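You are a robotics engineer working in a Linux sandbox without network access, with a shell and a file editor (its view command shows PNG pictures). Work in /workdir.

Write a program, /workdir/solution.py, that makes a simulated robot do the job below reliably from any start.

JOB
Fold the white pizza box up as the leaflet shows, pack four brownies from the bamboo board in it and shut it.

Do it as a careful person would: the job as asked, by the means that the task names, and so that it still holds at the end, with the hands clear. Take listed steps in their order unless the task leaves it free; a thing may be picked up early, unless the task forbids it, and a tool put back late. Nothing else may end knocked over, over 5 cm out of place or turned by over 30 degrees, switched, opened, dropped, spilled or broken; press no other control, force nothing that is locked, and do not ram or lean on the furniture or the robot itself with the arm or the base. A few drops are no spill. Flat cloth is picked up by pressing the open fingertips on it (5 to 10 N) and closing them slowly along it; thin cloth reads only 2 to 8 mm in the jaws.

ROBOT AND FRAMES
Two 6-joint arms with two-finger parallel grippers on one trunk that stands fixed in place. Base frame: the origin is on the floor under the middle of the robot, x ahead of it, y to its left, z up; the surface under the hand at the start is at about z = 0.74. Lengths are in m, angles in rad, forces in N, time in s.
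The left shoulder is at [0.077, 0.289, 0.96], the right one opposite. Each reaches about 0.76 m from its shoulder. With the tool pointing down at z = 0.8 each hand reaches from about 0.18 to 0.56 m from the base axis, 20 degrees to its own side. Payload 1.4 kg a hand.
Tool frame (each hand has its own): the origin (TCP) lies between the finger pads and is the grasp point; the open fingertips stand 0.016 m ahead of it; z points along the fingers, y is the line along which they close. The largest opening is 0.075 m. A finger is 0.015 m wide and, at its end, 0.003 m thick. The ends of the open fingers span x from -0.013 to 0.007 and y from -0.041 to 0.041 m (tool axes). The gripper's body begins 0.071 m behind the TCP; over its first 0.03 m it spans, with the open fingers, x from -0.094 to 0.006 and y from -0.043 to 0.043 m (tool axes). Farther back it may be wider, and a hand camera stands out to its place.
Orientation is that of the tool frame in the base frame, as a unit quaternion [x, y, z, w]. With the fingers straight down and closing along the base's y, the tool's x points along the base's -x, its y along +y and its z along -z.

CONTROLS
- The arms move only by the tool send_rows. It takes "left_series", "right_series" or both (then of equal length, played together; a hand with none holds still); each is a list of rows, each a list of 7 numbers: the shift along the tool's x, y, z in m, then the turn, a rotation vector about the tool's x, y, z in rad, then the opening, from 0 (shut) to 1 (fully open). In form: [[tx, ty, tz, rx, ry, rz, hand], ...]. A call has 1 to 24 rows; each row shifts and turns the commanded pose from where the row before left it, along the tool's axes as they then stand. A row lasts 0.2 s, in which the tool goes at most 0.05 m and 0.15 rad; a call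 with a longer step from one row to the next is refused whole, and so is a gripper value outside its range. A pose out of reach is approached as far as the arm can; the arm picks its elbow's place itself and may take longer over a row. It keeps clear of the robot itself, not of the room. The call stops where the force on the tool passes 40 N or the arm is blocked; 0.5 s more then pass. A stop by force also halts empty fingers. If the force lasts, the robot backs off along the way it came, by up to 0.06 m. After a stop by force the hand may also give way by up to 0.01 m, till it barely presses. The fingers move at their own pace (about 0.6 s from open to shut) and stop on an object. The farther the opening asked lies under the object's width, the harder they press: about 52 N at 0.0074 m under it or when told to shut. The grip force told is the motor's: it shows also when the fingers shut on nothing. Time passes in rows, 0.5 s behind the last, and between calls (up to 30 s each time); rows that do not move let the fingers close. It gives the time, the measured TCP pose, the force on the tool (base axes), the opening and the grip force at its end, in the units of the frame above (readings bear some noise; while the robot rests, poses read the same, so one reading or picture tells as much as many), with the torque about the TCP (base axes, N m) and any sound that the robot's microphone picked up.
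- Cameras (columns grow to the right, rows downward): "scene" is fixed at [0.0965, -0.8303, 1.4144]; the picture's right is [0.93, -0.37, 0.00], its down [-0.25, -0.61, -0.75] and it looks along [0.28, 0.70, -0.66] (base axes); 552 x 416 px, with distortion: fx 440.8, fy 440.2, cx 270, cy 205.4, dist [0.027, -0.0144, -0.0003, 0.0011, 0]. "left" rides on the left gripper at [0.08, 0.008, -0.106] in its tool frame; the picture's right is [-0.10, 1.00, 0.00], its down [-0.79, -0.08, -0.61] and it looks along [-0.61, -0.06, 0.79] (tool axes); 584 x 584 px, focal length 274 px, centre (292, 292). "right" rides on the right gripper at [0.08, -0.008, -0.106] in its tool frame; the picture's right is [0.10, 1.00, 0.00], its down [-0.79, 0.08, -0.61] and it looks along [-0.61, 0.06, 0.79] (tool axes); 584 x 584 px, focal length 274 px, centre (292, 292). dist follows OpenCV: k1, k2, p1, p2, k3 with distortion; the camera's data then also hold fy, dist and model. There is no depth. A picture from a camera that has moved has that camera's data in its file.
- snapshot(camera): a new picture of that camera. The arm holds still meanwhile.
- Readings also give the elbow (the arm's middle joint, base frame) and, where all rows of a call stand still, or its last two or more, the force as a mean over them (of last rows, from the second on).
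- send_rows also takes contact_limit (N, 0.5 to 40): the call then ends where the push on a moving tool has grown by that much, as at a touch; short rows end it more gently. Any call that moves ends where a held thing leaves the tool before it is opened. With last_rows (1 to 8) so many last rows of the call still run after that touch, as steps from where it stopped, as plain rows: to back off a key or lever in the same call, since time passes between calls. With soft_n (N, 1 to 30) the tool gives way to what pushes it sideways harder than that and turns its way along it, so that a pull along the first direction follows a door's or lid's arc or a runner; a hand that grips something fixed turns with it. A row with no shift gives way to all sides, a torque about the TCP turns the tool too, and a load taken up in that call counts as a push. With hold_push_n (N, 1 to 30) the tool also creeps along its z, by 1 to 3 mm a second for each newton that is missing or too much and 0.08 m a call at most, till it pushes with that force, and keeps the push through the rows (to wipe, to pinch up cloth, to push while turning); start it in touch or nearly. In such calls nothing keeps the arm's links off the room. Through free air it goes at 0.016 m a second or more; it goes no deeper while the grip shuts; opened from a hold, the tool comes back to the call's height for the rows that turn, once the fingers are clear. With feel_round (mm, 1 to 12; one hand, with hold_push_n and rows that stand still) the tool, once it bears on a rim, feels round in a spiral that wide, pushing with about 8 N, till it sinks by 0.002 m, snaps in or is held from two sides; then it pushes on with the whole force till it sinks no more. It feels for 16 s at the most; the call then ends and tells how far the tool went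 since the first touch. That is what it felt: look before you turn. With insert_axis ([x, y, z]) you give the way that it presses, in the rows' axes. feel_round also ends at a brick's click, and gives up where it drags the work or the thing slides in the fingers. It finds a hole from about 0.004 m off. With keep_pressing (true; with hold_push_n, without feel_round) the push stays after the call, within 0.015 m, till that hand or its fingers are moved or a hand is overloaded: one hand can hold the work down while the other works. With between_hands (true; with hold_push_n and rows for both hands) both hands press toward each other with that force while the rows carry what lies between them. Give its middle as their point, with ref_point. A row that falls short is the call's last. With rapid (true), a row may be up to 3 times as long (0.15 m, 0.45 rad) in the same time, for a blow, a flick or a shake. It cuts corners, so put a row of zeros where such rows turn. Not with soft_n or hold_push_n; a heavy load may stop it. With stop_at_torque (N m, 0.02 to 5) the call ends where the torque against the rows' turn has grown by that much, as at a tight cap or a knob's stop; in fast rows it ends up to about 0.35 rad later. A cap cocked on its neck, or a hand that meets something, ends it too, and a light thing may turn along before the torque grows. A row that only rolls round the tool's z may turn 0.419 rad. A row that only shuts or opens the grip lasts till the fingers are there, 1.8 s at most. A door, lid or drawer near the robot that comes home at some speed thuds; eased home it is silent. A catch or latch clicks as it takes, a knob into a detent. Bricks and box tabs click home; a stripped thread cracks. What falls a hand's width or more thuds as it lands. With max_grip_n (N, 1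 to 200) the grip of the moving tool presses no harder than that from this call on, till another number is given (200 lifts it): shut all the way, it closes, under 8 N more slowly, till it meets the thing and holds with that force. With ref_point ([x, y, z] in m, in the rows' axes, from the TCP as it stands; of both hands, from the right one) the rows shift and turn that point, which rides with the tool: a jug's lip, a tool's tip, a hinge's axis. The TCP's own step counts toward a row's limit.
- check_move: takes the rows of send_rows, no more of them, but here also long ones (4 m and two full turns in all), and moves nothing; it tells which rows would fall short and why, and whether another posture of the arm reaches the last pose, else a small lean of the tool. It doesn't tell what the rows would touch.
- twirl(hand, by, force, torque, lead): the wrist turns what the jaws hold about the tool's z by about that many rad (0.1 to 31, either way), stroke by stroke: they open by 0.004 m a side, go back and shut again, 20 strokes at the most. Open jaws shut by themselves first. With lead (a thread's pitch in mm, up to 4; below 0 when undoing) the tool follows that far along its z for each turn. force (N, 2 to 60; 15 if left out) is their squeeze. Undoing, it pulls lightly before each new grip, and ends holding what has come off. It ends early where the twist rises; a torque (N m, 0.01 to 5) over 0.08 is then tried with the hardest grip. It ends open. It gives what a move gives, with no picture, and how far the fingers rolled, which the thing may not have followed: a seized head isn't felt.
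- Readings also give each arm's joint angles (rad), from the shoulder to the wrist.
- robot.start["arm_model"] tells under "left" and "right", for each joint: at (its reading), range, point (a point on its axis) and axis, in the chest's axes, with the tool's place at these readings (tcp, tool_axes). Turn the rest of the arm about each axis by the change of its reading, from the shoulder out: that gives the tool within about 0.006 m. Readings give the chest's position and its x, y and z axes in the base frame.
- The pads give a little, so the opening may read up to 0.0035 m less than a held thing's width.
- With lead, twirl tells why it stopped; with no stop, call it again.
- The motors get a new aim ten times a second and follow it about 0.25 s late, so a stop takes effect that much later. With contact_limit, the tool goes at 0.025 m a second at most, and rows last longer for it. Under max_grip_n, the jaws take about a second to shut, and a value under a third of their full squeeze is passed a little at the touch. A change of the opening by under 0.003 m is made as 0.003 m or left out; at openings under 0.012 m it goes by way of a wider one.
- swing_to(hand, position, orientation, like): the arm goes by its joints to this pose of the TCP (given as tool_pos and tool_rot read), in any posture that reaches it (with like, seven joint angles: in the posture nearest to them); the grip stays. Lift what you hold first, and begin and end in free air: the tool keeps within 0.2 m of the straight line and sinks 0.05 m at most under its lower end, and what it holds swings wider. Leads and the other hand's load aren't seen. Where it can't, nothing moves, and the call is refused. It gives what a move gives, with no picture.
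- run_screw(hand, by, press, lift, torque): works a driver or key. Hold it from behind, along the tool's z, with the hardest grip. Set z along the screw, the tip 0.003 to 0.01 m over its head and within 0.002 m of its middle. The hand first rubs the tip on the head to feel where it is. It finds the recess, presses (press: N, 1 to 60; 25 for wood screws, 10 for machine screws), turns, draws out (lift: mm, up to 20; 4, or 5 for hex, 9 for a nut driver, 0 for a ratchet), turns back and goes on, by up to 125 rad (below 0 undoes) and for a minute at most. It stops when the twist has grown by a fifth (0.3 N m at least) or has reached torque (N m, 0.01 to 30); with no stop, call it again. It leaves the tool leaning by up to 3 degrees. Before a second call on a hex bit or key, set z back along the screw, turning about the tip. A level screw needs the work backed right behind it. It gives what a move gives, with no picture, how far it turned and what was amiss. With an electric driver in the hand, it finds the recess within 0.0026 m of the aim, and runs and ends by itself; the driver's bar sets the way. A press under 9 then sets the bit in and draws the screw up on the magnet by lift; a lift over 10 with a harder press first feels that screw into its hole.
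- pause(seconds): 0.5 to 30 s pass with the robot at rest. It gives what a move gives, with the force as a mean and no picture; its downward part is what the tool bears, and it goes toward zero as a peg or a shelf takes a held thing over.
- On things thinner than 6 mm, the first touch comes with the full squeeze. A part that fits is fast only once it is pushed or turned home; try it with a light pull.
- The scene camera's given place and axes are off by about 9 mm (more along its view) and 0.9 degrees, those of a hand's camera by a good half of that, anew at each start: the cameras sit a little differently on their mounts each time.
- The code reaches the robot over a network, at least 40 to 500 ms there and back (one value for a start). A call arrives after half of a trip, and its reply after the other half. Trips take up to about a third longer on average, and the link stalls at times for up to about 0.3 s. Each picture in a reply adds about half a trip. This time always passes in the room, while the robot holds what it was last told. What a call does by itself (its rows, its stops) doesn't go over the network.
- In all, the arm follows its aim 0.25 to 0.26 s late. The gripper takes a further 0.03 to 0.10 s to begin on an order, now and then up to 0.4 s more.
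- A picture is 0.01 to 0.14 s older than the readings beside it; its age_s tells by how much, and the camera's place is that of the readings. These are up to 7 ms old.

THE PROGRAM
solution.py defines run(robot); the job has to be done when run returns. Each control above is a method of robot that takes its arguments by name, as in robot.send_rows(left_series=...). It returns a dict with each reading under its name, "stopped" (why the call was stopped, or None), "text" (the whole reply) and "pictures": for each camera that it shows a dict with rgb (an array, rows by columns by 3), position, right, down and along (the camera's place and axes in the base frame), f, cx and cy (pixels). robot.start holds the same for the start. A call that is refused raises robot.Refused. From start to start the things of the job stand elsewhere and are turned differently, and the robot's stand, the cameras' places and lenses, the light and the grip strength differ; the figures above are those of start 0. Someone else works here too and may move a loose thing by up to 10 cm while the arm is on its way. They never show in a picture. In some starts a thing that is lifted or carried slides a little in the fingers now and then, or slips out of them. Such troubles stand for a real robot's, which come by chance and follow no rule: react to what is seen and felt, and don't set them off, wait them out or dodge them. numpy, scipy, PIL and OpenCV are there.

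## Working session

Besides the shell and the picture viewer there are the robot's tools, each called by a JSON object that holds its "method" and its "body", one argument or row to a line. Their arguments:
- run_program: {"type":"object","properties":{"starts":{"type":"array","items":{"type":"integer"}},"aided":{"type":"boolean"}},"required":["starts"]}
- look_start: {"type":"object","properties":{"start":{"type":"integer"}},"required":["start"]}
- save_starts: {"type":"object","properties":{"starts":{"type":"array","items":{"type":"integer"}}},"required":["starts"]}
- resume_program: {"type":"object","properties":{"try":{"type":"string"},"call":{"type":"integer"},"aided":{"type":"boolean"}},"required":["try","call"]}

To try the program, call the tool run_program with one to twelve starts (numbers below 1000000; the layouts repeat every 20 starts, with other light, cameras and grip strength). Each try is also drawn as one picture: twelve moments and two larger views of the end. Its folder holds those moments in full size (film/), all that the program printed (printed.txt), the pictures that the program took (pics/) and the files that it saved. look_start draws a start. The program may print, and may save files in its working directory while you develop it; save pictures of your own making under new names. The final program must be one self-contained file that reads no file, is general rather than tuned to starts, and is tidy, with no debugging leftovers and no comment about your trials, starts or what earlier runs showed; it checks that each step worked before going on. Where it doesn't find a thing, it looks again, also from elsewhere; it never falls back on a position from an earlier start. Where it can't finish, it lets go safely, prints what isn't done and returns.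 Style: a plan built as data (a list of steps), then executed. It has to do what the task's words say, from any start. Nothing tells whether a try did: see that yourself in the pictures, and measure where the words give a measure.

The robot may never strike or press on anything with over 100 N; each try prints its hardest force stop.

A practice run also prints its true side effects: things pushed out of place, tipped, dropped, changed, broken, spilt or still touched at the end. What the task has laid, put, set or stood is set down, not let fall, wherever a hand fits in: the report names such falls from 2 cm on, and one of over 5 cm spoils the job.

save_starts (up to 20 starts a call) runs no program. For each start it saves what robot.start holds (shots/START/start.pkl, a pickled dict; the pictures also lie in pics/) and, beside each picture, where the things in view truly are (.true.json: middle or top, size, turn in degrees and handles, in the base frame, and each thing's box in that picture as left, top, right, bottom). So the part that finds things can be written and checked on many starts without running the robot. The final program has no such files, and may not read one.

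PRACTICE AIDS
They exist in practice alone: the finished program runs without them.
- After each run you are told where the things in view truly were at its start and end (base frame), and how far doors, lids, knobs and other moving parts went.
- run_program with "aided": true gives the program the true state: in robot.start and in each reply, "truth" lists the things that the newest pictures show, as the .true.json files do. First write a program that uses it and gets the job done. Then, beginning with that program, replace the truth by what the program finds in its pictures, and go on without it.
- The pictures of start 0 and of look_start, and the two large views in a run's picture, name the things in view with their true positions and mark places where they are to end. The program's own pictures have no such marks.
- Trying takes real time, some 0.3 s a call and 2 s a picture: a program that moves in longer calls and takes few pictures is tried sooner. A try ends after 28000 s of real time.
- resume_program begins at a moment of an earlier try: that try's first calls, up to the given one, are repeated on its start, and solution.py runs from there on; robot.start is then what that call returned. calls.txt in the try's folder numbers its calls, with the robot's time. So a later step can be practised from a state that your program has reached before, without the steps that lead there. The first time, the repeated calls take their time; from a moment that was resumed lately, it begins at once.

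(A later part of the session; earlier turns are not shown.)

```bash
cd /workdir; ./lg 075 "press_bac" | head -22 | sed -E 's/ g[0-9]+//'
```

```text
12 press_bac R(82,-89,70) e(0,1,5) r(1,0,0) F(-3,1,3) w74 | F=49 Fb=92
13 press_bac R(45,-90,48) e(5,0,6) r(1,-1,-1) F(1,0,14) w74 | F=92 Fb=89
14 press_bac R(-3,-89,50) e(4,1,6) r(1,1,-1) F(6,-1,32) w73 | N=91 Fb=87 Nb=102
15 press_bac R(-5,-89,50) e(2,1,6) r(2,0,-1) F(3,1,31) w73
16 release_n L(-75,24,7) e(2,-1,0) r(-1,0,0) F(1,-2,-1) w24
17 release_n L(-76,26,86) e(0,1,-2) F(-1,1,-2) w24 | N=92
19 look L 151/185 s0 d(1,1,0) rim~13/3 in~53/61 | box=(391,-162)-1
20 roll_inne L(-30,129,44) e(0,1,1) F(-2,2,0) w75 | Fb=88
21 roll_inne L(-32,94,51) e(-2,1,1) r(0,1,0) F(0,7,2) w75 | Nb=103 fr=91 rim=4 in=62
22 roll_inne L(-30,90,41) e(0,-3,1) F(3,2,-2) w75 | box=(390,-162)0
23 roll_inne L(-33,88,44) e(-3,-5,4) r(-1,1,-1) F(0,2,-1) w52 | Fb=89 Nb=106 fr=90 bk=1 box=(389,-163)0t1
24 roll_inne L(-36,91,40) e(-6,-2,0) r(-1,2,0) F(-3,6,2) w47 | Fb=90 Nb=107 fr=91 rim=6 in=83 bk=0 box=(389,-164)0
25 roll_inne L(-36,93,38) e(-6,0,-1) r(0,1,0) F(-2,7,3) w41 | rim=8 in=106
26 roll_inne L(-34,88,22) e(-4,-5,0) r(-1,1,0) F(-1,1,4) w28 | fr=90 rim=11 in=134
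27 roll_inne L(-30,85,23) e(0,-8,5) r(-2,0,0) F(0,0,11) w18 | Nf=91 fr=91 rim=23 in=136
28 roll_inne L(-32,86,21) e(-2,-7,3) r(-2,1,0) F(-2,1,7) w17 | rim=27 in=134
29 grip:roll_inne L(-31,84,22) e(-1,-9,4) r(-2,1,0) F(-1,0,7) w17 | rim=28
32 seat_tabs R(-5,-71,99) e(1,-8,47) F(-1,0,-2) w74 | Ff=90 Nf=90 Nb=100 rim=31 in=132
34 look R 32/43 s1 d(0,-2,0) Ff~94/90 Nf~94/90 rim~60/34 in~120/131 | rim=34 in=131
36 seat_tabs R(67,87,56) e(1,1,3) F(1,0,10) w0 | F=91 N=91 rim=37 in=129
37 seat_tabs R(67,86,56) e(1,1,3) r(1,0,0) F(0,1,18) w0 | rim=43 in=127
38 seat_tabs R(66,85,54) e(0,-1,1) F(0,2,23) w0 | F=88 N=88 fr=90 rim=62 in=118
```

```bash
cd /workdir; ./b "*ALL"
```

```text
(no output)
```

{"method": "run_program", "body": {
  "starts": [216,219,224,227,228,231,245,249],
  "aided": true
}}

```text
start 216: the program ran to its end; ended at 1574 s after 873 calls; force stops 0; side effects: none; picture: runs/076_start216/film.png
truly, at the start (base frame, m): white pizza box middle [0.379, -0.194, 0.741], turned 174.0 degrees; brownie middle [0.336, 0.085, 0.762], turned -95.0 degrees; white pizza box inside top [0.378, -0.196, 0.743], turned 174.0 degrees; brownie middle [0.422, 0.08, 0.762], turned -90.0 degrees; brownie middle [0.426, 0.166, 0.762], turned -97.0 degrees; brownie middle [0.341, 0.17, 0.762], turned -88.0 degrees; white pizza box right side middle [0.269, -0.183, 0.741], turned to 0.0 degrees (shut 90.0, open 0.0); white pizza box right front ear middle [0.281, -0.066, 0.741], turned to -0.0 degrees (shut 90.0, open 0.0); bamboo board middle [0.382, 0.125, 0.746], turned -92.0 degrees; white pizza box right back ear middle [0.257, -0.297, 0.741], turned to 0.0 degrees (shut 90.0, open 0.0); white pizza box front wall middle [0.391, -0.079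, 0.741], turned to -0.0 degrees (shut 90.0, open 0.0); white pizza box back wall middle [0.367, -0.309, 0.741], turned to -0.0 degrees (shut 90.0, open 0.0); white pizza box wall top middle [0.394, -0.052, 0.741], turned to -0.0 degrees (shut 90.0, open 0.0); white pizza box inner wall middle [0.396, -0.025, 0.741], turned to 0.0 degrees (shut 90.0, open 0.0); white pizza box left side middle [0.489, -0.206, 0.741], turned to 0.0 degrees (shut 90.0, open 0.0); white pizza box left front ear middle [0.501, -0.089, 0.741], turned to -0.0 degrees (shut 90.0, open 0.0)
truly, at the end (base frame, m): bamboo board middle [0.382, 0.125, 0.746], turned -92.0 degrees; white pizza box back wall middle [0.381, -0.226, 0.766], turned to 88.2 degrees (shut 90.0, open 0.0); white pizza box wall top middle [0.379, -0.045, 0.79], turned to 75.3 degrees (shut 90.0, open 0.0); white pizza box front wall middle [0.378, -0.042, 0.766], turned to 89.6 degrees (shut 90.0, open 0.0); white pizza box inner wall middle [0.379, -0.049, 0.768], turned to 103.6 degrees (shut 90.0, open 0.0); white pizza box lid middle [0.38, -0.14, 0.788], turned to 93.1 degrees (shut 90.0, open 0.0); white pizza box right lid wing middle [0.299, -0.138, 0.769], turned to 93.1 degrees (shut 90.0, open 0.0); white pizza box right side middle [0.293, -0.135, 0.766], turned to 89.4 degrees (shut 90.0, open 0.0); white pizza box left lid wing middle [0.463, -0.136, 0.769], turned to 88.0 degrees (shut 90.0, open 0.0); white pizza box left side middle [0.467, -0.132, 0.766], turned to 89.4 degrees (shut 90.0, open 0.0); pizza box leaflet middle [0.697, -0.196, 0.873], turned -85.0 degrees
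truly, parts that move: white pizza box right side turns from 90 (shut) to 0 (open) degrees: 0 at the start, 0 to 103.4 on the way, 89.4 at the end; white pizza box right front ear turns from 90 (shut) to 0 (open) degrees: -0 at the start, -0 to 172 on the way, 90.7 at the end; white pizza box right back ear turns from 90 (shut) to 0 (open) degrees: 0 at the start, 0 to 172 on the way, 91 at the end; white pizza box front wall turns from 90 (shut) to 0 (open) degrees: -0 at the start, -0.3 to 107 on the way, 89.6 at the end; white pizza box back wall turns from 90 (shut) to 0 (open) degrees: -0 at the start, -0.5 to 90.6 on the way, 88.2 at the end; white pizza box wall top turns from 90 (shut) to 0 (open) degrees: -0 at the start, -0 to 81 on the way, 75.3 at the end; white pizza box inner wall turns from 90 (shut) to 0 (open) degrees: 0 at the start, -0.4 to 149.2 on the way, 103.6 at the end; white pizza box left side turns from 90 (shut) to 0 (open) degrees: 0 at the start, 0 to 103.7 on the way, 89.4 at the end

start 219: the program ran to its end; ended at 1205 s after 510 calls; force stops 0; side effects: none; picture: runs/076_start219/film.png
truly, at the start (base frame, m): white pizza box middle [0.376, -0.186, 0.741], turned 171.0 degrees; brownie middle [0.341, 0.183, 0.762], turned -97.0 degrees; white pizza box inside top [0.376, -0.188, 0.743], turned 171.0 degrees; brownie middle [0.407, 0.082, 0.762], turned -99.0 degrees; brownie middle [0.323, 0.101, 0.762], turned -104.0 degrees; brownie middle [0.424, 0.166, 0.762], turned -106.0 degrees; white pizza box back wall middle [0.358, -0.301, 0.741], turned to -0.0 degrees (shut 90.0, open 0.0); white pizza box right side middle [0.267, -0.169, 0.741], turned to 0.0 degrees (shut 90.0, open 0.0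); white pizza box left side middle [0.486, -0.203, 0.741], turned to 0.0 degrees (shut 90.0, open 0.0); white pizza box front wall middle [0.394, -0.072, 0.741], turned to -0.0 degrees (shut 90.0, open 0.0); white pizza box right back ear middle [0.249, -0.283, 0.741], turned to 0.0 degrees (shut 90.0, open 0.0); white pizza box wall top middle [0.398, -0.045, 0.741], turned to -0.0 degrees (shut 90.0, open 0.0); white pizza box left back ear middle [0.468, -0.317, 0.741], turned to 0.0 degrees (shut 90.0, open 0.0); bamboo board middle [0.374, 0.133, 0.746], turned -101.0 degrees; white pizza box right front ear middle [0.285, -0.053, 0.741], turned to -0.0 degrees (shut 90.0, open 0.0); white pizza box left front ear middle [0.504, -0.087, 0.741], turned to -0.0 degrees (shut 90.0, open 0.0)
truly, at the end (base frame, m): white pizza box middle [0.275, 0.136, 0.767], turned 175.0 degrees; brownie middle [0.407, 0.082, 0.762], turned -99.0 degrees; white pizza box left front ear middle [0.345, 0.22, 0.824], turned to 86.4 degrees (shut 90.0, open 0.0); white pizza box inner wall middle [0.267, 0.241, 0.823], turned to 77.7 degrees (shut 90.0, open 0.0); white pizza box left side middle [0.365, 0.127, 0.815], turned to 54.2 degrees (shut 90.0, open 0.0); white pizza box wall top middle [0.274, 0.258, 0.806], turned to 14.0 degrees (shut 90.0, open 0.0); white pizza box front wall middle [0.279, 0.242, 0.785], turned to 52.5 degrees (shut 90.0, open 0.0); white pizza box left back ear middle [0.332, 0.034, 0.823], turned to 72.5 degrees (shut 90.0, open 0.0); bamboo board middle [0.374, 0.133, 0.746], turned -101.0 degrees; white pizza box right back ear middle [0.184, 0.059, 0.777], turned to 97.5 degrees (shut 90.0, open 0.0); white pizza box back wall middle [0.264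, 0.02, 0.766], turned to -1.0 degrees (shut 90.0, open 0.0); white pizza box lid flap middle [0.246, -0.195, 0.761], turned to 1.0 degrees (shut 90.0, open 0.0); white pizza box left lid wing middle [0.351, -0.102, 0.793], turned to 0.1 degrees (shut 90.0, open 0.0); white pizza box lid middle [0.255, -0.09, 0.763], turned to -0.7 degrees (shut 90.0, open 0.0); white pizza box right lid wing middle [0.159, -0.084, 0.734], turned to 0.3 degrees (shut 90.0, open 0.0); pizza box leaflet middle [0.689, -0.2, 0.873], turned -95.0 degrees
truly, parts that move: white pizza box back wall turns from 90 (shut) to 0 (open) degrees: -0 at the start, -1 to 1.9 on the way, -1 at the end; white pizza box right side turns from 90 (shut) to 0 (open) degrees: 0 at the start, 0 to 111.2 on the way, 58.5 at the end; white pizza box left side turns from 90 (shut) to 0 (open) degrees: 0 at the start, 0 to 104.9 on the way, 54.2 at the end; white pizza box front wall turns from 90 (shut) to 0 (open) degrees: -0 at the start, -0.1 to 107.9 on the way, 52.5 at the end; white pizza box right back ear turns from 90 (shut) to 0 (open) degrees: 0 at the start, 0 to 172 on the way, 97.5 at the end; white pizza box wall top turns from 90 (shut) to 0 (open) degrees: -0 at the start, -0 to 33.8 on the way, 14 at the end; white pizza box left back ear turns from 90 (shut) to 0 (open) degrees: 0 at the start, 0 to 172 on the way, 72.5 at the end; white pizza box right front ear turns from 90 (shut) to 0 (open) degrees: -0 at the start, -0 to 172 on the way, 86.4 at the end

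start 224: the program ran to its end; ended at 1342 s after 797 calls; force stops 0; side effects: none; picture: runs/076_start224/film.png
truly, at the start (base frame, m): white pizza box middle [0.401, -0.18, 0.741], turned -170.0 degrees; brownie middle [0.341, 0.088, 0.762], turned -93.0 degrees; white pizza box inside top [0.402, -0.182, 0.743], turned -170.0 degrees; brownie middle [0.427, 0.086, 0.762], turned -88.0 degrees; brownie middle [0.343, 0.173, 0.762], turned -86.0 degrees; brownie middle [0.428, 0.172, 0.762], turned -95.0 degrees; white pizza box right front ear middle [0.271, -0.084, 0.741], turned to -0.0 degrees (shut 90.0, open 0.0); white pizza box front wall middle [0.381, -0.066, 0.741], turned to -0.0 degrees (shut 90.0, open 0.0); white pizza box wall top middle [0.376, -0.039, 0.741], turned to -0.0 degrees (shut 90.0, open 0.0); white pizza box right side middle [0.292, -0.2, 0.741], turned to 0.0 degrees (shut 90.0, open 0.0); white pizza box inner wall middle [0.371, -0.013, 0.741], turned to 0.0 degrees (shut 90.0, open 0.0); white pizza box left front ear middle [0.489, -0.045, 0.741], turned to -0.0 degrees (shut 90.0, open 0.0); bamboo board middle [0.385, 0.13, 0.746], turned -90.0 degrees; white pizza box left side middle [0.51, -0.16, 0.741], turned to 0.0 degrees (shut 90.0, open 0.0); white pizza box right back ear middle [0.313, -0.313, 0.741], turned to 0.0 degrees (shut 90.0, open 0.0); white pizza box back wall middle [0.422, -0.294, 0.741], turned to -0.0 degrees (shut 90.0, open 0.0)
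truly, at the end (base frame, m): bamboo board middle [0.385, 0.13, 0.746], turned -90.0 degrees; white pizza box right back ear middle [0.313, -0.227, 0.766], turned to 90.9 degrees (shut 90.0, open 0.0); white pizza box back wall middle [0.373, -0.23, 0.766], turned to 88.2 degrees (shut 90.0, open 0.0); white pizza box wall top middle [0.37, -0.049, 0.79], turned to 76.1 degrees (shut 90.0, open 0.0); white pizza box front wall middle [0.37, -0.046, 0.766], turned to 89.6 degrees (shut 90.0, open 0.0); white pizza box lid middle [0.372, -0.144, 0.789], turned to 92.4 degrees (shut 90.0, open 0.0); white pizza box inner wall middle [0.37, -0.053, 0.767], turned to 102.8 degrees (shut 90.0, open 0.0); white pizza box right lid wing middle [0.289, -0.143, 0.77], turned to 87.7 degrees (shut 90.0, open 0.0); white pizza box lid flap middle [0.37, -0.057, 0.768], turned to 87.5 degrees (shut 90.0, open 0.0); white pizza box right side middle [0.285, -0.139, 0.766], turned to 89.2 degrees (shut 90.0, open 0.0); white pizza box left lid wing middle [0.454, -0.14, 0.77], turned to 87.7 degrees (shut 90.0, open 0.0); white pizza box left side middle [0.458, -0.137, 0.766], turned to 89.2 degrees (shut 90.0, open 0.0); pizza box leaflet middle [0.696, -0.199, 0.873], turned -92.0 degrees
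truly, parts that move: white pizza box right front ear turns from 90 (shut) to 0 (open) degrees: -0 at the start, -0 to 172 on the way, 90.7 at the end; white pizza box front wall turns from 90 (shut) to 0 (open) degrees: -0 at the start, -0.5 to 110.5 on the way, 89.6 at the end; white pizza box wall top turns from 90 (shut) to 0 (open) degrees: -0 at the start, -0 to 80.8 on the way, 76.1 at the end; white pizza box right side turns from 90 (shut) to 0 (open) degrees: 0 at the start, 0 to 102.9 on the way, 89.2 at the end; white pizza box inner wall turns from 90 (shut) to 0 (open) degrees: 0 at the start, -0.1 to 127.6 on the way, 102.8 at the end; white pizza box left front ear turns from 90 (shut) to 0 (open) degrees: -0 at the start, -0 to 172 on the way, 90.7 at the end; white pizza box left side turns from 90 (shut) to 0 (open) degrees: 0 at the start, 0 to 104.1 on the way, 89.2 at the end; white pizza box right back ear turns from 90 (shut) to 0 (open) degrees: 0 at the start, 0 to 172 on the way, 90.9 at the end

start 227: the program ran to its end; ended at 1456 s after 800 calls; force stops 0; side effects: none; picture: runs/076_start227/film.png
truly, at the start (base frame, m): white pizza box middle [0.381, -0.199, 0.741], turned 174.0 degrees; brownie middle [0.335, 0.166, 0.762], turned -81.0 degrees; white pizza box inside top [0.38, -0.201, 0.743], turned 174.0 degrees; brownie middle [0.427, 0.087, 0.762], turned -83.0 degrees; brownie middle [0.341, 0.081, 0.762], turned -88.0 degrees; brownie middle [0.42, 0.173, 0.762], turned -90.0 degrees; bamboo board middle [0.381, 0.127, 0.746], turned -85.0 degrees; white pizza box right front ear middle [0.282, -0.072, 0.741], turned to -0.0 degrees (shut 90.0, open 0.0); white pizza box right side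 middle [0.27, -0.189, 0.741], turned to 0.0 degrees (shut 90.0, open 0.0); white pizza box front wall middle [0.392, -0.084, 0.741], turned to -0.0 degrees (shut 90.0, open 0.0); white pizza box wall top middle [0.395, -0.057, 0.741], turned to -0.0 degrees (shut 90.0, open 0.0); white pizza box inner wall middle [0.397, -0.03, 0.741], turned to 0.0 degrees (shut 90.0, open 0.0); white pizza box right back ear middle [0.259, -0.303, 0.741], turned to 0.0 degrees (shut 90.0, open 0.0); white pizza box left front ear middle [0.502, -0.093, 0.741], turned to -0.0 degrees (shut 90.0, open 0.0); white pizza box back wall middle [0.369, -0.315, 0.741], turned to -0.0 degrees (shut 90.0, open 0.0); white pizza box left side middle [0.491, -0.21, 0.741], turned to 0.0 degrees (shut 90.0, open 0.0)
truly, at the end (base frame, m): bamboo board middle [0.381, 0.127, 0.746], turned -85.0 degrees; white pizza box right back ear middle [0.32, -0.226, 0.766], turned to 92.1 degrees (shut 90.0, open 0.0); white pizza box back wall middle [0.38, -0.23, 0.766], turned to 89.0 degrees (shut 90.0, open 0.0); white pizza box wall top middle [0.377, -0.049, 0.79], turned to 74.4 degrees (shut 90.0, open 0.0); white pizza box front wall middle [0.377, -0.046, 0.766], turned to 89.7 degrees (shut 90.0, open 0.0); white pizza box lid middle [0.379, -0.143, 0.787], turned to 92.4 degrees (shut 90.0, open 0.0); white pizza box inner wall middle [0.377, -0.053, 0.768], turned to 104.4 degrees (shut 90.0, open 0.0); white pizza box right lid wing middle [0.296, -0.142, 0.769], turned to 87.8 degrees (shut 90.0, open 0.0); white pizza box right side middle [0.292, -0.139, 0.766], turned to 89.4 degrees (shut 90.0, open 0.0); white pizza box left lid wing middle [0.461, -0.139, 0.769], turned to 87.8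 degrees (shut 90.0, open 0.0); white pizza box left side middle [0.465, -0.136, 0.766], turned to 89.4 degrees (shut 90.0, open 0.0)
truly, parts that move: white pizza box right front ear turns from 90 (shut) to 0 (open) degrees: -0 at the start, -0 to 172 on the way, 90.7 at the end; white pizza box right side turns from 90 (shut) to 0 (open) degrees: 0 at the start, 0 to 102.4 on the way, 89.4 at the end; white pizza box front wall turns from 90 (shut) to 0 (open) degrees: -0 at the start, -0.1 to 110.7 on the way, 89.7 at the end; white pizza box wall top turns from 90 (shut) to 0 (open) degrees: -0 at the start, -0 to 81 on the way, 74.4 at the end; white pizza box inner wall turns from 90 (shut) to 0 (open) degrees: 0 at the start, 0 to 151.2 on the way, 104.4 at the end; white pizza box right back ear turns from 90 (shut) to 0 (open) degrees: 0 at the start, 0 to 172 on the way, 92.1 at the end; white pizza box left front ear turns from 90 (shut) to 0 (open) degrees: -0 at the start, -0 to 172 on the way, 90.7 at the end; white pizza box back wall turns from 90 (shut) to 0 (open) degrees: -0 at the start, -0.4 to 90.6 on the way, 89 at the end

start 228: the program ran to its end; ended at 1465 s after 903 calls; force stops 1, the hardest at 41 N; side effects: none; picture: runs/076_start228/film.png
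truly, at the start (base frame, m): white pizza box middle [0.376, -0.174, 0.741], turned -176.0 degrees; brownie middle [0.345, 0.077, 0.762], turned -82.0 degrees; white pizza box inside top [0.376, -0.175, 0.743], turned -176.0 degrees; brownie middle [0.415, 0.175, 0.762], turned -84.0 degrees; brownie middle [0.331, 0.161, 0.762], turned -75.0 degrees; brownie middle [0.43, 0.091, 0.762], turned -77.0 degrees; white pizza box right side middle [0.266, -0.181, 0.741], turned to 0.0 degrees (shut 90.0, open 0.0); white pizza box right front ear middle [0.258, -0.064, 0.741], turned to -0.0 degrees (shut 90.0, open 0.0); white pizza box front wall middle [0.368, -0.058, 0.741], turned to -0.0 degrees (shut 90.0, open 0.0); white pizza box wall top middle [0.366, -0.031, 0.741], turned to -0.0 degrees (shut 90.0, open 0.0); white pizza box inner wall middle [0.364, -0.004, 0.741], turned to 0.0 degrees (shut 90.0, open 0.0); white pizza box right back ear middle [0.274, -0.296, 0.741], turned to 0.0 degrees (shut 90.0, open 0.0); white pizza box back wall middle [0.384, -0.289, 0.741], turned to -0.0 degrees (shut 90.0, open 0.0); white pizza box left side middle [0.487, -0.166, 0.741], turned to 0.0 degrees (shut 90.0, open 0.0); bamboo board middle [0.381, 0.126, 0.746], turned -79.0 degrees; white pizza box left front ear middle [0.478, -0.049, 0.741], turned to -0.0 degrees (shut 90.0, open 0.0)
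truly, at the end (base frame, m): bamboo board middle [0.381, 0.126, 0.746], turned -79.0 degrees; white pizza box right back ear middle [0.321, -0.223, 0.766], turned to 91.6 degrees (shut 90.0, open 0.0); white pizza box back wall middle [0.381, -0.227, 0.766], turned to 88.8 degrees (shut 90.0, open 0.0); white pizza box wall top middle [0.379, -0.047, 0.79], turned to 75.8 degrees (shut 90.0, open 0.0); white pizza box front wall middle [0.379, -0.044, 0.766], turned to 89.6 degrees (shut 90.0, open 0.0); white pizza box inner wall middle [0.379, -0.051, 0.768], turned to 103.1 degrees (shut 90.0, open 0.0); white pizza box lid middle [0.38, -0.141, 0.788], turned to 92.2 degrees (shut 90.0, open 0.0); white pizza box right lid wing middle [0.297, -0.139, 0.769], turned to 87.7 degrees (shut 90.0, open 0.0); white pizza box right side middle [0.293, -0.136, 0.766], turned to 89.3 degrees (shut 90.0, open 0.0); white pizza box left lid wing middle [0.463, -0.138, 0.769], turned to 87.7 degrees (shut 90.0, open 0.0); white pizza box left side middle [0.467, -0.135, 0.766], turned to 89.3 degrees (shut 90.0, open 0.0)
truly, parts that move: white pizza box right side turns from 90 (shut) to 0 (open) degrees: 0 at the start, 0 to 102.8 on the way, 89.3 at the end; white pizza box right front ear turns from 90 (shut) to 0 (open) degrees: -0 at the start, -0 to 172 on the way, 89.6 at the end; white pizza box front wall turns from 90 (shut) to 0 (open) degrees: -0 at the start, -0.2 to 108.9 on the way, 89.6 at the end; white pizza box wall top turns from 90 (shut) to 0 (open) degrees: -0 at the start, -0 to 80.4 on the way, 75.8 at the end; white pizza box inner wall turns from 90 (shut) to 0 (open) degrees: 0 at the start, 0 to 123.1 on the way, 103.1 at the end; white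 pizza box right back ear turns from 90 (shut) to 0 (open) degrees: 0 at the start, 0 to 172 on the way, 91.6 at the end; white pizza box back wall turns from 90 (shut) to 0 (open) degrees: -0 at the start, -1 to 90.6 on the way, 88.8 at the end; white pizza box left side turns from 90 (shut) to 0 (open) degrees: 0 at the start, 0 to 105.2 on the way, 89.3 at the end

start 231: the program ran to its end; ended at 1538 s after 923 calls; force stops 0; side effects: none; picture: runs/076_start231/film.png
truly, at the start (base frame, m): white pizza box middle [0.388, -0.208, 0.741], turned -176.0 degrees; brownie middle [0.431, 0.174, 0.762], turned -89.0 degrees; white pizza box inside top [0.388, -0.21, 0.743], turned -176.0 degrees; brownie middle [0.354, 0.081, 0.762], turned -87.0 degrees; brownie middle [0.347, 0.166, 0.762], turned -80.0 degrees; brownie middle [0.44, 0.088, 0.762], turned -82.0 degrees; bamboo board middle [0.393, 0.128, 0.746], turned -84.0 degrees; white pizza box right side middle [0.278, -0.216, 0.741], turned to 0.0 degrees (shut 90.0, open 0.0); white pizza box front wall middle [0.379, -0.093, 0.741], turned to -0.0 degrees (shut 90.0, open 0.0); white pizza box right front ear middle [0.269, -0.099, 0.741], turned to -0.0 degrees (shut 90.0, open 0.0); white pizza box wall top middle [0.377, -0.065, 0.741], turned to -0.0 degrees (shut 90.0, open 0.0); white pizza box back wall middle [0.397, -0.323, 0.741], turned to -0.0 degrees (shut 90.0, open 0.0); white pizza box right back ear middle [0.286, -0.331, 0.741], turned to 0.0 degrees (shut 90.0, open 0.0); white pizza box left side middle [0.498, -0.2, 0.741], turned to 0.0 degrees (shut 90.0, open 0.0); white pizza box inner wall middle [0.375, -0.038, 0.741], turned to 0.0 degrees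 (shut 90.0, open 0.0); white pizza box left front ear middle [0.489, -0.083, 0.741], turned to -0.0 degrees (shut 90.0, open 0.0)
truly, at the end (base frame, m): white pizza box middle [0.389, -0.135, 0.741], turned 180.0 degrees; bamboo board middle [0.393, 0.128, 0.746], turned -84.0 degrees; white pizza box right back ear middle [0.324, -0.213, 0.769], turned to 111.5 degrees (shut 90.0, open 0.0); white pizza box back wall middle [0.389, -0.226, 0.766], turned to 92.4 degrees (shut 90.0, open 0.0); white pizza box inner wall middle [0.389, -0.021, 0.796], turned to 59.0 degrees (shut 90.0, open 0.0); white pizza box wall top middle [0.389, -0.005, 0.775], turned to 35.2 degrees (shut 90.0, open 0.0); white pizza box lid flap middle [0.389, -0.047, 0.821], turned to 70.3 degrees (shut 90.0, open 0.0); white pizza box lid middle [0.389, -0.141, 0.813], turned to 71.5 degrees (shut 90.0, open 0.0); white pizza box right lid wing middle [0.306, -0.133, 0.796], turned to 85.8 degrees (shut 90.0, open 0.0); white pizza box right front ear middle [0.329, -0.045, 0.769], turned to 86.7 degrees (shut 90.0, open 0.0); white pizza box front wall middle [0.389, -0.025, 0.757], turned to 39.0 degrees (shut 90.0, open 0.0); white pizza box right side middle [0.3, -0.135, 0.765], turned to 82.1 degrees (shut 90.0, open 0.0); white pizza box left lid wing middle [0.473, -0.133, 0.796], turned to 85.8 degrees (shut 90.0, open 0.0); white pizza box left side middle [0.479, -0.135, 0.765], turned to 82.1 degrees (shut 90.0, open 0.0)
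truly, parts that move: white pizza box right side turns from 90 (shut) to 0 (open) degrees: 0 at the start, 0 to 103.1 on the way, 82.1 at the end; white pizza box front wall turns from 90 (shut) to 0 (open) degrees: -0 at the start, -0.1 to 108.5 on the way, 39 at the end; white pizza box right front ear turns from 90 (shut) to 0 (open) degrees: -0 at the start, -0 to 172 on the way, 86.7 at the end; white pizza box wall top turns from 90 (shut) to 0 (open) degrees: -0 at the start, -0.5 to 79.7 on the way, 35.2 at the end; white pizza box back wall turns from 90 (shut) to 0 (open) degrees: -0 at the start, -0.6 to 95.7 on the way, 92.4 at the end; white pizza box right back ear turns from 90 (shut) to 0 (open) degrees: 0 at the start, 0 to 172 on the way, 111.5 at the end; white pizza box left side turns from 90 (shut) to 0 (open) degrees: 0 at the start, 0 to 104.4 on the way, 82.1 at the end; white pizza box inner wall turns from 90 (shut) to 0 (open) degrees: 0 at the start, -0.1 to 151.6 on the way, 59 at the end

start 245: the program ran to its end; ended at 1527 s after 835 calls; force stops 1, the hardest at 40 N; side effects: none; picture: runs/076_start245/film.png
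truly, at the start (base frame, m): white pizza box middle [0.389, -0.178, 0.741], turned 172.0 degrees; brownie middle [0.433, 0.177, 0.762], turned -91.0 degrees; white pizza box inside top [0.389, -0.179, 0.743], turned 172.0 degrees; brownie middle [0.437, 0.092, 0.762], turned -84.0 degrees; brownie middle [0.351, 0.088, 0.762], turned -89.0 degrees; brownie middle [0.348, 0.173, 0.762], turned -82.0 degrees; white pizza box right front ear middle [0.295, -0.047, 0.741], turned to -0.0 degrees (shut 90.0, open 0.0); bamboo board middle [0.393, 0.133, 0.746], turned -86.0 degrees; white pizza box front wall middle [0.404, -0.063, 0.741], turned to -0.0 degrees (shut 90.0, open 0.0); white pizza box wall top middle [0.408, -0.036, 0.741], turned to -0.0 degrees (shut 90.0, open 0.0); white pizza box right side middle [0.279, -0.163, 0.741], turned to 0.0 degrees (shut 90.0, open 0.0); white pizza box inner wall middle [0.411, -0.009, 0.741], turned to 0.0 degrees (shut 90.0, open 0.0); white pizza box left front ear middle [0.514, -0.076, 0.741], turned to -0.0 degrees (shut 90.0, open 0.0); white pizza box right back ear middle [0.264, -0.277, 0.741], turned to 0.0 degrees (shut 90.0, open 0.0); white pizza box left side middle [0.499, -0.192, 0.741], turned to 0.0 degrees (shut 90.0, open 0.0); white pizza box back wall middle [0.374, -0.292, 0.741], turned to -0.0 degrees (shut 90.0, open 0.0)
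truly, at the end (base frame, m): bamboo board middle [0.393, 0.133, 0.746], turned -86.0 degrees; white pizza box back wall middle [0.381, -0.225, 0.766], turned to 90.5 degrees (shut 90.0, open 0.0); white pizza box wall top middle [0.384, -0.045, 0.79], turned to 74.9 degrees (shut 90.0, open 0.0); white pizza box front wall middle [0.384, -0.041, 0.766], turned to 89.6 degrees (shut 90.0, open 0.0); white pizza box inner wall middle [0.384, -0.048, 0.768], turned to 103.9 degrees (shut 90.0, open 0.0); white pizza box lid middle [0.382, -0.138, 0.786], turned to 91.7 degrees (shut 90.0, open 0.0); white pizza box right lid wing middle [0.3, -0.134, 0.767], turned to 87.8 degrees (shut 90.0, open 0.0); white pizza box right side middle [0.296, -0.132, 0.766], turned to 89.5 degrees (shut 90.0, open 0.0); white pizza box left lid wing middle [0.465, -0.136, 0.767], turned to 87.8 degrees (shut 90.0, open 0.0); white pizza box left side middle [0.469, -0.134, 0.766], turned to 89.5 degrees (shut 90.0, open 0.0); pizza box leaflet middle [0.7, -0.209, 0.873], turned -94.0 degrees
truly, parts that move: white pizza box right front ear turns from 90 (shut) to 0 (open) degrees: -0 at the start, -0 to 172 on the way, 90.7 at the end; white pizza box front wall turns from 90 (shut) to 0 (open) degrees: -0 at the start, -0.3 to 105.4 on the way, 89.6 at the end; white pizza box wall top turns from 90 (shut) to 0 (open) degrees: -0 at the start, -0 to 81.4 on the way, 74.9 at the end; white pizza box right side turns from 90 (shut) to 0 (open) degrees: 0 at the start, 0 to 102.9 on the way, 89.5 at the end; white pizza box inner wall turns from 90 (shut) to 0 (open) degrees: 0 at the start, -0.1 to 150.4 on the way, 103.9 at the end; white pizza box left front ear turns from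 90 (shut) to 0 (open) degrees: -0 at the start, -0 to 172 on the way, 90 at the end; white pizza box right back ear turns from 90 (shut) to 0 (open) degrees: 0 at the start, 0 to 172 on the way, 94 at the end; white pizza box left side turns from 90 (shut) to 0 (open) degrees: 0 at the start, 0 to 125.7 on the way, 89.5 at the end

start 249: the program ran to its end; ended at 1990 s after 986 calls; force stops 0; side effects: none; picture: runs/076_start249/film.png
truly, at the start (base frame, m): white pizza box middle [0.396, -0.202, 0.741], turned 165.0 degrees; brownie middle [0.428, 0.172, 0.762], turned -95.0 degrees; white pizza box inside top [0.395, -0.204, 0.743], turned 165.0 degrees; brownie middle [0.343, 0.173, 0.762], turned -86.0 degrees; brownie middle [0.341, 0.088, 0.762], turned -93.0 degrees; brownie middle [0.427, 0.086, 0.762], turned -88.0 degrees; bamboo board middle [0.385, 0.13, 0.746], turned -90.0 degrees; white pizza box right side middle [0.289, -0.174, 0.741], turned to 0.0 degrees (shut 90.0, open 0.0); white pizza box right front ear middle [0.319, -0.06, 0.741], turned to -0.0 degrees (shut 90.0, open 0.0); white pizza box front wall middle [0.425, -0.09, 0.741], turned to -0.0 degrees (shut 90.0, open 0.0); white pizza box wall top middle [0.432, -0.064, 0.741], turned to -0.0 degrees (shut 90.0, open 0.0); white pizza box inner wall middle [0.439, -0.038, 0.741], turned to 0.0 degrees (shut 90.0, open 0.0); white pizza box right back ear middle [0.259, -0.285, 0.741], turned to 0.0 degrees (shut 90.0, open 0.0); white pizza box back wall middle [0.366, -0.314, 0.741], turned to -0.0 degrees (shut 90.0, open 0.0); white pizza box left side middle [0.503, -0.23, 0.741], turned to 0.0 degrees (shut 90.0, open 0.0); white pizza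 box left front ear middle [0.533, -0.117, 0.741], turned to -0.0 degrees (shut 90.0, open 0.0)
truly, at the end (base frame, m): white pizza box middle [0.372, -0.077, 0.741], turned -176.0 degrees; brownie middle [0.407, -0.099, 0.753], turned -87.0 degrees; white pizza box inside top [0.372, -0.079, 0.743], turned -176.0 degrees; brownie middle [0.343, -0.098, 0.753], turned -87.0 degrees; brownie middle [0.392, -0.032, 0.753], turned -88.0 degrees; brownie middle [0.402, -0.087, 0.773], turned 93.0 degrees; white pizza box lid flap middle [0.391, -0.367, 0.856], turned to 66.2 degrees (shut 90.0, open 0.0); white pizza box right lid wing middle [0.305, -0.29, 0.818], turned to 92.3 degrees (shut 90.0, open 0.0); white pizza box lid middle [0.386, -0.29, 0.8], turned to -1.1 degrees (shut 90.0, open 0.0); white pizza box inner wall middle [0.365, 0.026, 0.798], turned to 63.3 degrees (shut 90.0, open 0.0); white pizza box wall top middle [0.364, 0.045, 0.782], turned to 32.2 degrees (shut 90.0, open 0.0); bamboo board middle [0.385, 0.13, 0.746], turned -90.0 degrees; white pizza box right front ear middle [0.291, 0.007, 0.778], turned to 87.1 degrees (shut 90.0, open 0.0); white pizza box left lid wing middle [0.469, -0.279, 0.818], turned to 85.4 degrees (shut 90.0, open 0.0); white pizza box front wall middle [0.365, 0.03, 0.76], turned to 50.0 degrees (shut 90.0, open 0.0); white pizza box left front ear middle [0.441, 0.017, 0.778], turned to 87.4 degrees (shut 90.0, open 0.0)
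truly, parts that move: white pizza box right side turns from 90 (shut) to 0 (open) degrees: 0 at the start, 0 to 104.6 on the way, 57.1 at the end; white pizza box right front ear turns from 90 (shut) to 0 (open) degrees: -0 at the start, -0 to 172 on the way, 87.1 at the end; white pizza box front wall turns from 90 (shut) to 0 (open) degrees: -0 at the start, -0.1 to 108.7 on the way, 50 at the end; white pizza box wall top turns from 90 (shut) to 0 (open) degrees: -0 at the start, -0.8 to 79.7 on the way, 32.2 at the end; white pizza box inner wall turns from 90 (shut) to 0 (open) degrees: 0 at the start, -0.2 to 153.5 on the way, 63.3 at the end; white pizza box right back ear turns from 90 (shut) to 0 (open) degrees: 0 at the start, 0 to 172 on the way, 92.7 at the end; white pizza box back wall turns from 90 (shut) to 0 (open) degrees: -0 at the start, -0.2 to 27.3 on the way, 26.5 at the end; white pizza box left side turns from 90 (shut) to 0 (open) degrees: 0 at the start, 0 to 104 on the way, 56.7 at the end
```

```bash
cd /workdir; grep -H PRINT runs/076_*/log.txt | cut -c10-150
```

```text
start216/log.txt:PRINT Could not pack: the brownie is not between the fingers.
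start219/log.txt:PRINT Could not lock_front: a pose is out of reach of the right hand.
start219/log.txt:PRINT Could not crease_wing: the box was not where it was looked for.
start219/log.txt:PRINT Could not crease_wing: the box was not where it was looked for.
start219/log.txt:PRINT Could not crease_wing: the box was not where it was looked for.
start219/log.txt:PRINT Could not crease_wing: the box was not where it was looked for.
start228/log.txt:PRINT Could not lock_front: stopped in row 2 (left hand): the force on the tool passed its limit at 41 N (the readings are f
start231/log.txt:PRINT Could not shut: the lid did not come over.
start231/log.txt:PRINT Could not shut: the lid did not come over.
start231/log.txt:PRINT Could not shut: the lid did not come over.
start231/log.txt:PRINT Could not shut: the box was not where it was looked for.
start245/log.txt:PRINT Could not raise_wall: stopped in row 7 (right hand): the force on the tool passed its limit at 40 N (the readings are 
start245/log.txt:PRINT Could not curl_inner_wall: a pose was out of reach.
start245/log.txt:PRINT Could not shut: the lid has not stayed shut.
start245/log.txt:PRINT Could not shut: the lid has not stayed shut.
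start249/log.txt:PRINT Could not crease_wing: the near wing did not come up.
start249/log.txt:PRINT Could not raise_lid: the box was not where it was looked for.
start249/log.txt:PRINT Could not raise_lid: the front wall is not between the fingers.
start249/log.txt:PRINT Could not pack: the box was not where it was looked for.
start249/log.txt:PRINT Could not pack: the box was not where it was looked for.
start249/log.txt:PRINT Could not pack: the box was not where it was looked for.
start249/log.txt:PRINT Could not pack: the box was not where it was looked for.
```

```bash
cd /workdir; for r in 231 249; do echo "### $r"; ./lg 076_start$r "== lock_front" | awk '/== crease_wing near/{exit} {print}' | grep -E "roll_inne|seat_tabs|click|release_f|look|!" | sed -n '9,27p' | sed -E 's/ e\([^)]*\)//; s/ g[0-9]+//; s/ r\([^)]*\)//' | cut -c1-110; done
```

```text
### 231
366 roll_inne L(-36,93,38) F(-2,7,3) w41 | rim=5 in=110 box=(386,-168)0
367 roll_inne L(-36,88,21) F(0,0,3) w28 | rim=8 in=138
368 roll_inne L(-33,87,21) F(-2,2,10) w18 | fr=91 rim=22 in=137
369 roll_inne L(-33,84,21) F(-2,-1,7) w17 | rim=27 in=134
370 grip:roll_inne L(-33,85,21) F(-1,0,6) w17
373 seat_tabs R(-5,-71,96) F(-1,1,0) w74 | Nf=90 Fb=90 Nb=92 rim=31 in=132 box=(386,-168)-1
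375 look R 40/49 s1 d(0,-2,0) Fb~87/90 Nb~96/92 rim~60/34 in~120/131 | N=91 rim=34 in=131
379 seat_tabs R(67,86,56) F(-1,-1,11) w0 | F=91 rim=37 in=129
380 seat_tabs R(69,88,57) F(3,1,20) w0 | rim=45 in=127
381 seat_tabs R(67,86,55) F(1,1,23) w0 | rim=57 in=121
382 seat_tabs R(66,86,54) F(0,2,28) w0 | F=88 N=88 fr=90 rim=62 in=118
383 seat_tabs R(66,86,55) F(0,3,28) w0 | in=117
 ! heard: click, click
384 seat_tabs L(-33,86,14) F(0,0,6) w10 | F=89 N=89 rim=80 in=101
385 seat_tabs L(-32,86,15) F(-1,-1,6) w9
386 seat_tabs R(68,85,57) F(-1,0,0) w0
387 seat_tabs R(69,86,78) F(1,0,0) w0
390 grip:release_f L(-34,88,12) F(-1,1,2) w28 | rim=78
391 release_f L(-32,86,87) F(2,-4,-1) w28
### 249
377 roll_inne L(-36,90,39) F(-1,4,3) w41 | Fb=90 rim=4 in=110
378 roll_inne L(-35,88,23) F(0,1,4) w28 | rim=7 in=137
379 roll_inne L(-33,85,24) F(-1,0,11) w18 | Ff=91 Nf=91 rim=21
380 roll_inne L(-31,83,23) F(0,-2,7) w17 | rim=26 in=134
381 grip:roll_inne L(-32,84,23) F(0,-1,5) w17
384 seat_tabs R(-4,-75,98) F(0,0,-1) w74 | Ff=90 Nf=90 Fb=91 Nb=94 rim=30 in=133
386 look R 37/45 s0 d(0,-1,0) rim~60/31 in~120/132 | N=91 rim=31 in=132
389 seat_tabs R(68,85,55) F(1,1,10) w0 | F=91 rim=36 in=130
390 seat_tabs R(66,84,54) F(0,0,17) w0 | rim=43 in=127
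391 seat_tabs R(67,82,52) F(1,2,24) w0 | F=88 N=88 Nb=93 fr=90 rim=64 in=115
392 seat_tabs R(65,82,52) F(0,2,27) w0 | rim=67 in=113
393 seat_tabs R(66,82,51) F(1,3,27) w0 | rim=70 in=110
 ! heard: click, click
394 seat_tabs L(-33,86,18) F(0,1,7) w9 | F=89 N=89 rim=80 in=101
395 seat_tabs L(-32,85,19) F(0,-1,8) w9
396 seat_tabs R(67,82,57) F(0,1,-1) w0 | box=(379,-160)1
397 seat_tabs R(66,81,78) F(-2,-1,0) w0
400 grip:release_f L(-32,87,15) F(0,2,1) w28 | rim=78
401 release_f L(-32,87,90) F(-1,1,-1) w28
```

```bash
cd /workdir; for r in 231 249; do echo "### $r"; ./lg 076_start$r "== crease_wing far" > tmp/x.txt; n=$(grep -nE " fr=([0-7][0-9]?|8[0-5])( |$)" tmp/x.txt | head -1 | cut -d: -f1); awk -v n=$n 'NR<n&&/^==/{h=$0} NR==n-6{print h} NR>=n-6&&NR<=n+2' tmp/x.txt | sed -E 's/ r\([^)]*\)//' | cut -c1-125; done; echo "### 219"; ./lg 076_start219 "== lock_front" | head -16 | cut -c1-125
```

```text
### 231
== shut @720 t1188
869 swing_lid R(-1,-91,49) e(-1,3,2) F(1,-2,-3) w30 g0 | Fb=96 Nb=96 rim=66 in=82 lid=31 box=(389,-136)0
 Fb=95 Nb=95
871 swing_lid R(-2,-90,45) e(-2,5,4) F(-1,-3,0) w64 g0 | Fb=94 Nb=94 rim=67 lid=37
 lid=36
873 swing_lid R(1,-89,38) e(1,5,6) F(-1,-3,4) w64 g1 | Fb=95 Nb=95 in=81 lid=54 Fw=85
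 lid=55
875 tuck_flap L(-1,87,60) e(-1,0,-2) F(1,0,-2) w0 g41 | Fb=96 Nb=96 fr=84 rim=43 in=72 lid=54 box=(389,-135)0
876 tuck_flap L(-1,126,133) e(-1,1,-2) F(0,1,-1) w0 g41 | Fb=97 Nb=97 fr=82 rim=41 in=69 box=(388,-135)0
877 look L 92/128 s0 d(1,3,1) Fb~90/97 Nb~90/97 fr~90/82 rim~80/41 in~100/69 Fw~76/85
### 249
== pack 3 @873 t1686
887 grip:pick_up L(62,269,18) e(2,0,-23) F(1,1,4) w44 g3
889 set_down L(60,269,27) e(0,0,-2) F(-1,0,-2) w44 g2
890 set_down L(29,40,71) e(-3,1,0) F(-4,3,0) w44 g3
893 set_down L(35,36,10) e(4,-5,-20) F(0,-1,3) w44 g3 | F=83 N=83 fr=88 rim=37 in=87 box=(377,-95)0
894 grip:set_down L(34,36,7) e(3,-5,-23) F(-2,0,2) w52 g0 | rim=36 in=88 box=(377,-94)1
895 set_down L(32,66,84) e(0,-1,-1) F(2,-3,-1) w52 g0 | F=82 N=82 fr=86 rim=37 in=74 box=(377,-90)2
898 look L 91/133 s2 d(1,8,2) F~89/82 N~89/82 Fb~82/90 Nb~87/93 fr~90/85 rim~80/37 in~100/71 | fr=85 in=71
907 pick_up L(-18,264,18) e(0,0,-23) F(0,0,1) w61 g0 | Ff=87 Nf=87 fr=79 rim=36 in=63 Fw=85
908 grip:pick_up L(-18,265,18) e(0,1,-23) F(-1,-1,0) w53 g0
### 219
== lock_front @390 t717
393 look L 144/150 s0 d(-1,-2,0) fr~49/52 rim~17/4 in~55/62
394 hold_near L(-81,26,6) e(1,1,1) F(0,-1,1) w50 g0
395 hold_near L(-81,22,8) e(5,-3,3) r(-1,-1,0) F(2,-3,0) w3 g16 | N=88 Ff=89 box=(381,-217)-2
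396 grip:hold_near L(-82,22,7) e(4,-3,2) r(-1,-1,0) F(-1,2,1) w2 g20 | N=89
397 drag L(-81,24,24) e(2,-1,0) r(0,0,-1) F(-1,1,1) w2 g20 | N=88 box=(369,-164)-2
398 lock_fron L(-80,21,8) e(5,-4,5) r(-1,-1,0) F(0,1,15) w2 g20
400 look R 149/154 s2 d(3,-1,-1) fr~47/52 rim~17/4 in~55/62
401 press_bac R(81,-86,71) e(-1,4,6) r(1,0,0) F(-3,1,4) w74 g0 | Fb=94
402 press_bac R(43,-89,48) e(4,1,5) r(1,-1,0) F(1,1,14) w74 g0 | F=92 Fb=88
403 press_bac R(-7,-88,50) e(0,2,6) r(1,2,-1) F(6,0,31) w72 g0 | N=91 Fb=86 Nb=99
404 press_bac R(-9,-86,51) e(-2,4,7) r(2,1,-1) F(0,1,32) w73 g0 | N=90
405 release_n L(-75,24,6) e(2,-1,-1) r(-1,0,0) F(1,-1,-1) w25 g0 | Fb=87
406 release_n L(-76,27,88) e(0,2,0) F(0,-1,-1) w25 g0 | N=91
408 look L 128/167 s1 d(2,0,0) rim~14/4 in~54/62
409 roll_inne L(-29,130,44) e(1,1,2) F(-2,3,0) w75 g0
```

```bash
cd /workdir; for r in 231 249; do echo "### $r"; ./lg 076_start$r "== crease_wing far" > tmp/x.txt; n=$(grep -nE " rim=([0-6][0-9]?)( |$)" tmp/x.txt | head -1 | cut -d: -f1); awk -v n=$n 'NR<n&&/^==/{h=$0} NR==n-7{print h} NR>=n-7&&NR<=n+2' tmp/x.txt | sed -E 's/ r\([^)]*\)//' | cut -c1-125; done; echo "### 219"; ./lg 076_start219 "== lock_front" | sed -n 17,60p | grep -vE "roll_inne" | head -14 | cut -c1-125
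```

```text
### 231
== shut @720 t1188
839 grip:let_go R(7,-72,74) e(0,0,-1) F(0,-2,1) w75 g0 | Fb=94 Nb=94 lid=36 box=(384,-117)-2
840 let_go R(9,-109,147) e(2,-37,71) F(-1,1,-1) w75 g0 | Fb=90 Nb=92 bk=70 lid=28
844 look L 109/141 s0 d(0,9,1) rim~80/72 in~100/107 Fw~75/81 | bk=45 lid=21
848 look L 122/134 s1 d(1,2,0) rim~80/72 in~100/107 lid~24/21
849 hold_fron L(-27,83,21) e(3,-5,6) F(0,0,11) w34 g0
850 grip:hold_fron L(-29,87,19) e(1,-1,4) F(-2,2,9) w9 g28 | in=108
851 drag L(-33,92,35) e(-1,5,0) F(-1,3,2) w9 g28 | Nb=91 box=(387,-139)-1
852 grip:release_f L(-31,85,36) e(1,-2,1) F(0,2,5) w28 g0 | fr=89 rim=59 in=107
853 release_f L(-30,87,88) e(0,-1,-2) F(1,1,-2) w28 g0 | F=86 N=86 Nf=89 fr=88 rim=49 in=92
854 look L 86/131 s1 d(3,-4,0) F~89/86 N~89/86 rim~80/49 in~100/92 lid~25/21
### 249
== raise_lid @784 t1533
790 drag L(-31,88,30) e(2,0,0) F(1,-2,2) w9 g24 | box=(384,-135)1
792 raise_lid L(-31,94,14) e(-1,2,-2) F(2,-2,0) w9 g23 | lid=-1 box=(382,-131)1t14
793 raise_lid R(-1,-282,33) e(-1,1,-2) F(2,0,1) w0 g6
794 raise_lid L(-32,89,13) e(-2,0,-2) F(-1,2,2) w9 g24 | lid=8 box=(383,-135)1t1
795 raise_lid R(1,-81,195) e(1,-1,-1) F(2,-2,0) w0 g5 | in=107 lid=11
796 raise_lid R(1,-275,72) e(1,2,1) F(-1,3,2) w0 g5 | rim=73 lid=0 box=(383,-135)1
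797 raise_lid R(1,-364,119) e(1,-39,59) F(0,0,-2) w0 g6 | in=108
799 grip:release_f L(-32,90,12) e(-2,2,-3) F(1,-1,1) w28 g0 | F=87 N=87 fr=89 rim=56 in=103 box=(382,-128)1
800 release_f L(-30,86,88) e(0,-2,-2) F(-1,0,-1) w28 g1 | F=86 N=86 Ff=89 Nf=89 fr=88 rim=51 in=99 bk=26 box=(382,-118)-1t24
802 look R FAILED d(0,0,0) rim~80/51 bk~30/26
### 219
421 seat_tabs R(-10,-70,99) e(0,-10,46) F(1,0,-1) w74 g0 | Nf=90 Fb=92 Nb=98 rim=33 in=131
PRINT Could not lock_front: a pose is out of reach of the right hand.
424 grip:let_go L(-30,80,25) e(1,-2,1) F(1,-2,-1) w28 g2 | F=86 N=86 fr=90 rim=23 in=122 box=(366,-163)-1
425 let_go L(-51,82,109) e(-19,0,84) F(-1,0,0) w28 g2 | fr=89 rim=22 in=118 bk=1 box=(350,-152)1t12
430 grip:let_go R(-10,-70,105) e(0,0,1) F(0,0,-1) w74 g0 | F=84 N=85 Ff=89 Nf=89 in=111 bk=2 lid=2 box=(315,107)-8t24
431 let_go R(-9,-107,177) e(1,-36,73) r(-1,0,0) F(-1,0,-1) w74 g0 | N=84 Fb=72
435 look L FAILED d(0,0,0) F~93/54 Fb~87/72 | F=54 Ff=86 bk=-1 lid=-1 flap=1 box=(275,136)-5t17
438 look R FAILED d(0,0,0) F~93/54 N~90/58 Nf~94/86 Fb~87/72 fr~90/52 rim~60/14 in~120/78 | N=58 Nf=86 fr=52 rim=14 in=78
441 look L FAILED d(0,0,0) F~93/54 Fb~87/72
== crease_wing far wing @442 t904
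444 look R FAILED d(0,0,0) F~89/54 N~89/58 Ff~90/86 Nf~90/86 Fb~87/72 fr~90/52 rim~80/14 in~100/78
PRINT Could not crease_wing: the box was not where it was looked for.
449 grip:let_go R(101,-239,71) e(0,-2,1) F(1,0,-1) w75 g0
450 let_go R(100,-236,159) e(-1,1,89) F(-2,2,-2) w75 g0
```

```bash
cd /workdir; ./lg 076_start231 "== shut" | sed -n 2,17p | grep -v "^ *$" | sed -E 's/ g[0-9]+//' | cut -c1-112; echo '### 245'; ./lg 076_start245 "== shut" | grep -E "look|PRINT" | tail -n +4| head -7 | cut -c1-120; echo "### rim after each release_f"; for d in runs/076_start* runs/072_start21[45]; do echo -n "${d:14}: "; awk '/== crease_wing far/{f=1} f&&/ rim=/{match($0,/ rim=[0-9]+/); printf "%s:%s ", substr($2,1,11), substr($0,RSTART+5,RLENGTH-5)}' $d/log.txt | cut -c1-170; echo; done | grep -v '^$'
```

```text
723 look R 192/216 s0 d(2,-1,0) rim~80/73 in~100/106
725 look L 105/147 s0 d(-1,2,0) rim~80/73 in~100/106
726 hold_rim L(-1,82,65) e(-1,1,2) F(-2,2,1) w0
731 swing_lid R(1,-273,63) e(1,-1,2) F(1,-1,0) w0
732 swing_lid R(0,-262,80) e(0,-1,-2) F(1,-1,-1) w0
734 swing_lid R(0,-67,157) e(0,-1,0) F(2,-2,0) w0 | lid=14
 bk=90
736 swing_lid R(1,-65,122) e(1,1,1) F(0,-2,1) w30 | bk=91 lid=22
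738 swing_lid R(0,-62,102) e(0,2,4) r(1,0,0) F(-1,0,4) w64 | bk=90 lid=31
740 swing_lid R(-2,-52,94) e(-2,3,8) r(2,2,-1) F(-3,-2,6) w64 | bk=91 lid=42
742 swing_lid R(0,-49,94) e(0,0,18) r(3,2,-2) F(1,-20,21) w64 | Fb=100 Nb=100 fr=91 box=(390,-147)0
 Fb=101 Nb=101 box=(390,-146)0
744 tuck_flap L(0,87,60) e(0,0,-1) F(0,-1,-1) w0 | Fb=106 Nb=107 fr=90 box=(389,-135)0
### 245
806 look L 82/119 s1 d(2,3,0) rim~80/75 in~100/104 lid~79/92 Nw~81/88 | F=90
PRINT Could not shut: the lid has not stayed shut.
816 look L 86/109 s0 d(0,1,0) rim~80/75 in~100/104 Nw~81/88
819 look L 81/119 s1 d(-2,-2,0) rim~80/75 in~100/104 lid~79/92 Nw~81/88
PRINT Could not shut: the lid has not stayed shut.
829 look L 74/122 s0 d(0,0,0) rim~80/75 in~100/104 lid~87/92 Nw~81/88
832 look L 79/104 s0 d(1,2,0) rim~80/75 in~100/104 Nw~81/88
### rim after each release_f
216: grip:releas:77 grip:releas:75 
219: 
224: grip:releas:78 raise_lid:77 grip:releas:76 
227: grip:releas:77 raise_lid:76 grip:releas:74 
228: grip:releas:77 grip:releas:75 swing_lid:76 
231: grip:releas:76 raise_lid:75 raise_lid:74 grip:releas:73 swing_lid:74 swing_lid:77 swing_lid:76 grip:hold_f:74 grip:releas:72 swing_lid:73 tuck_flap:72 grip:releas:59 rele
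245: grip:releas:78 raise_lid:77 grip:releas:75 
249: grip:releas:76 grip:releas:74 raise_lid:73 grip:releas:56 release_f:51 grip:let_go:42 let_go:41 hold_fron:32 grip:hold_f:38 grip:let_go:47 let_go:42 look:41 set_down:40 s
214: grip:releas:76 raise_lid:75 grip:releas:73 
215: grip:releas:79 grip:releas:78 roll_edge:77 grip:hold_f:78 raise_lid:77 raise_lid:76 grip:releas:75 
```

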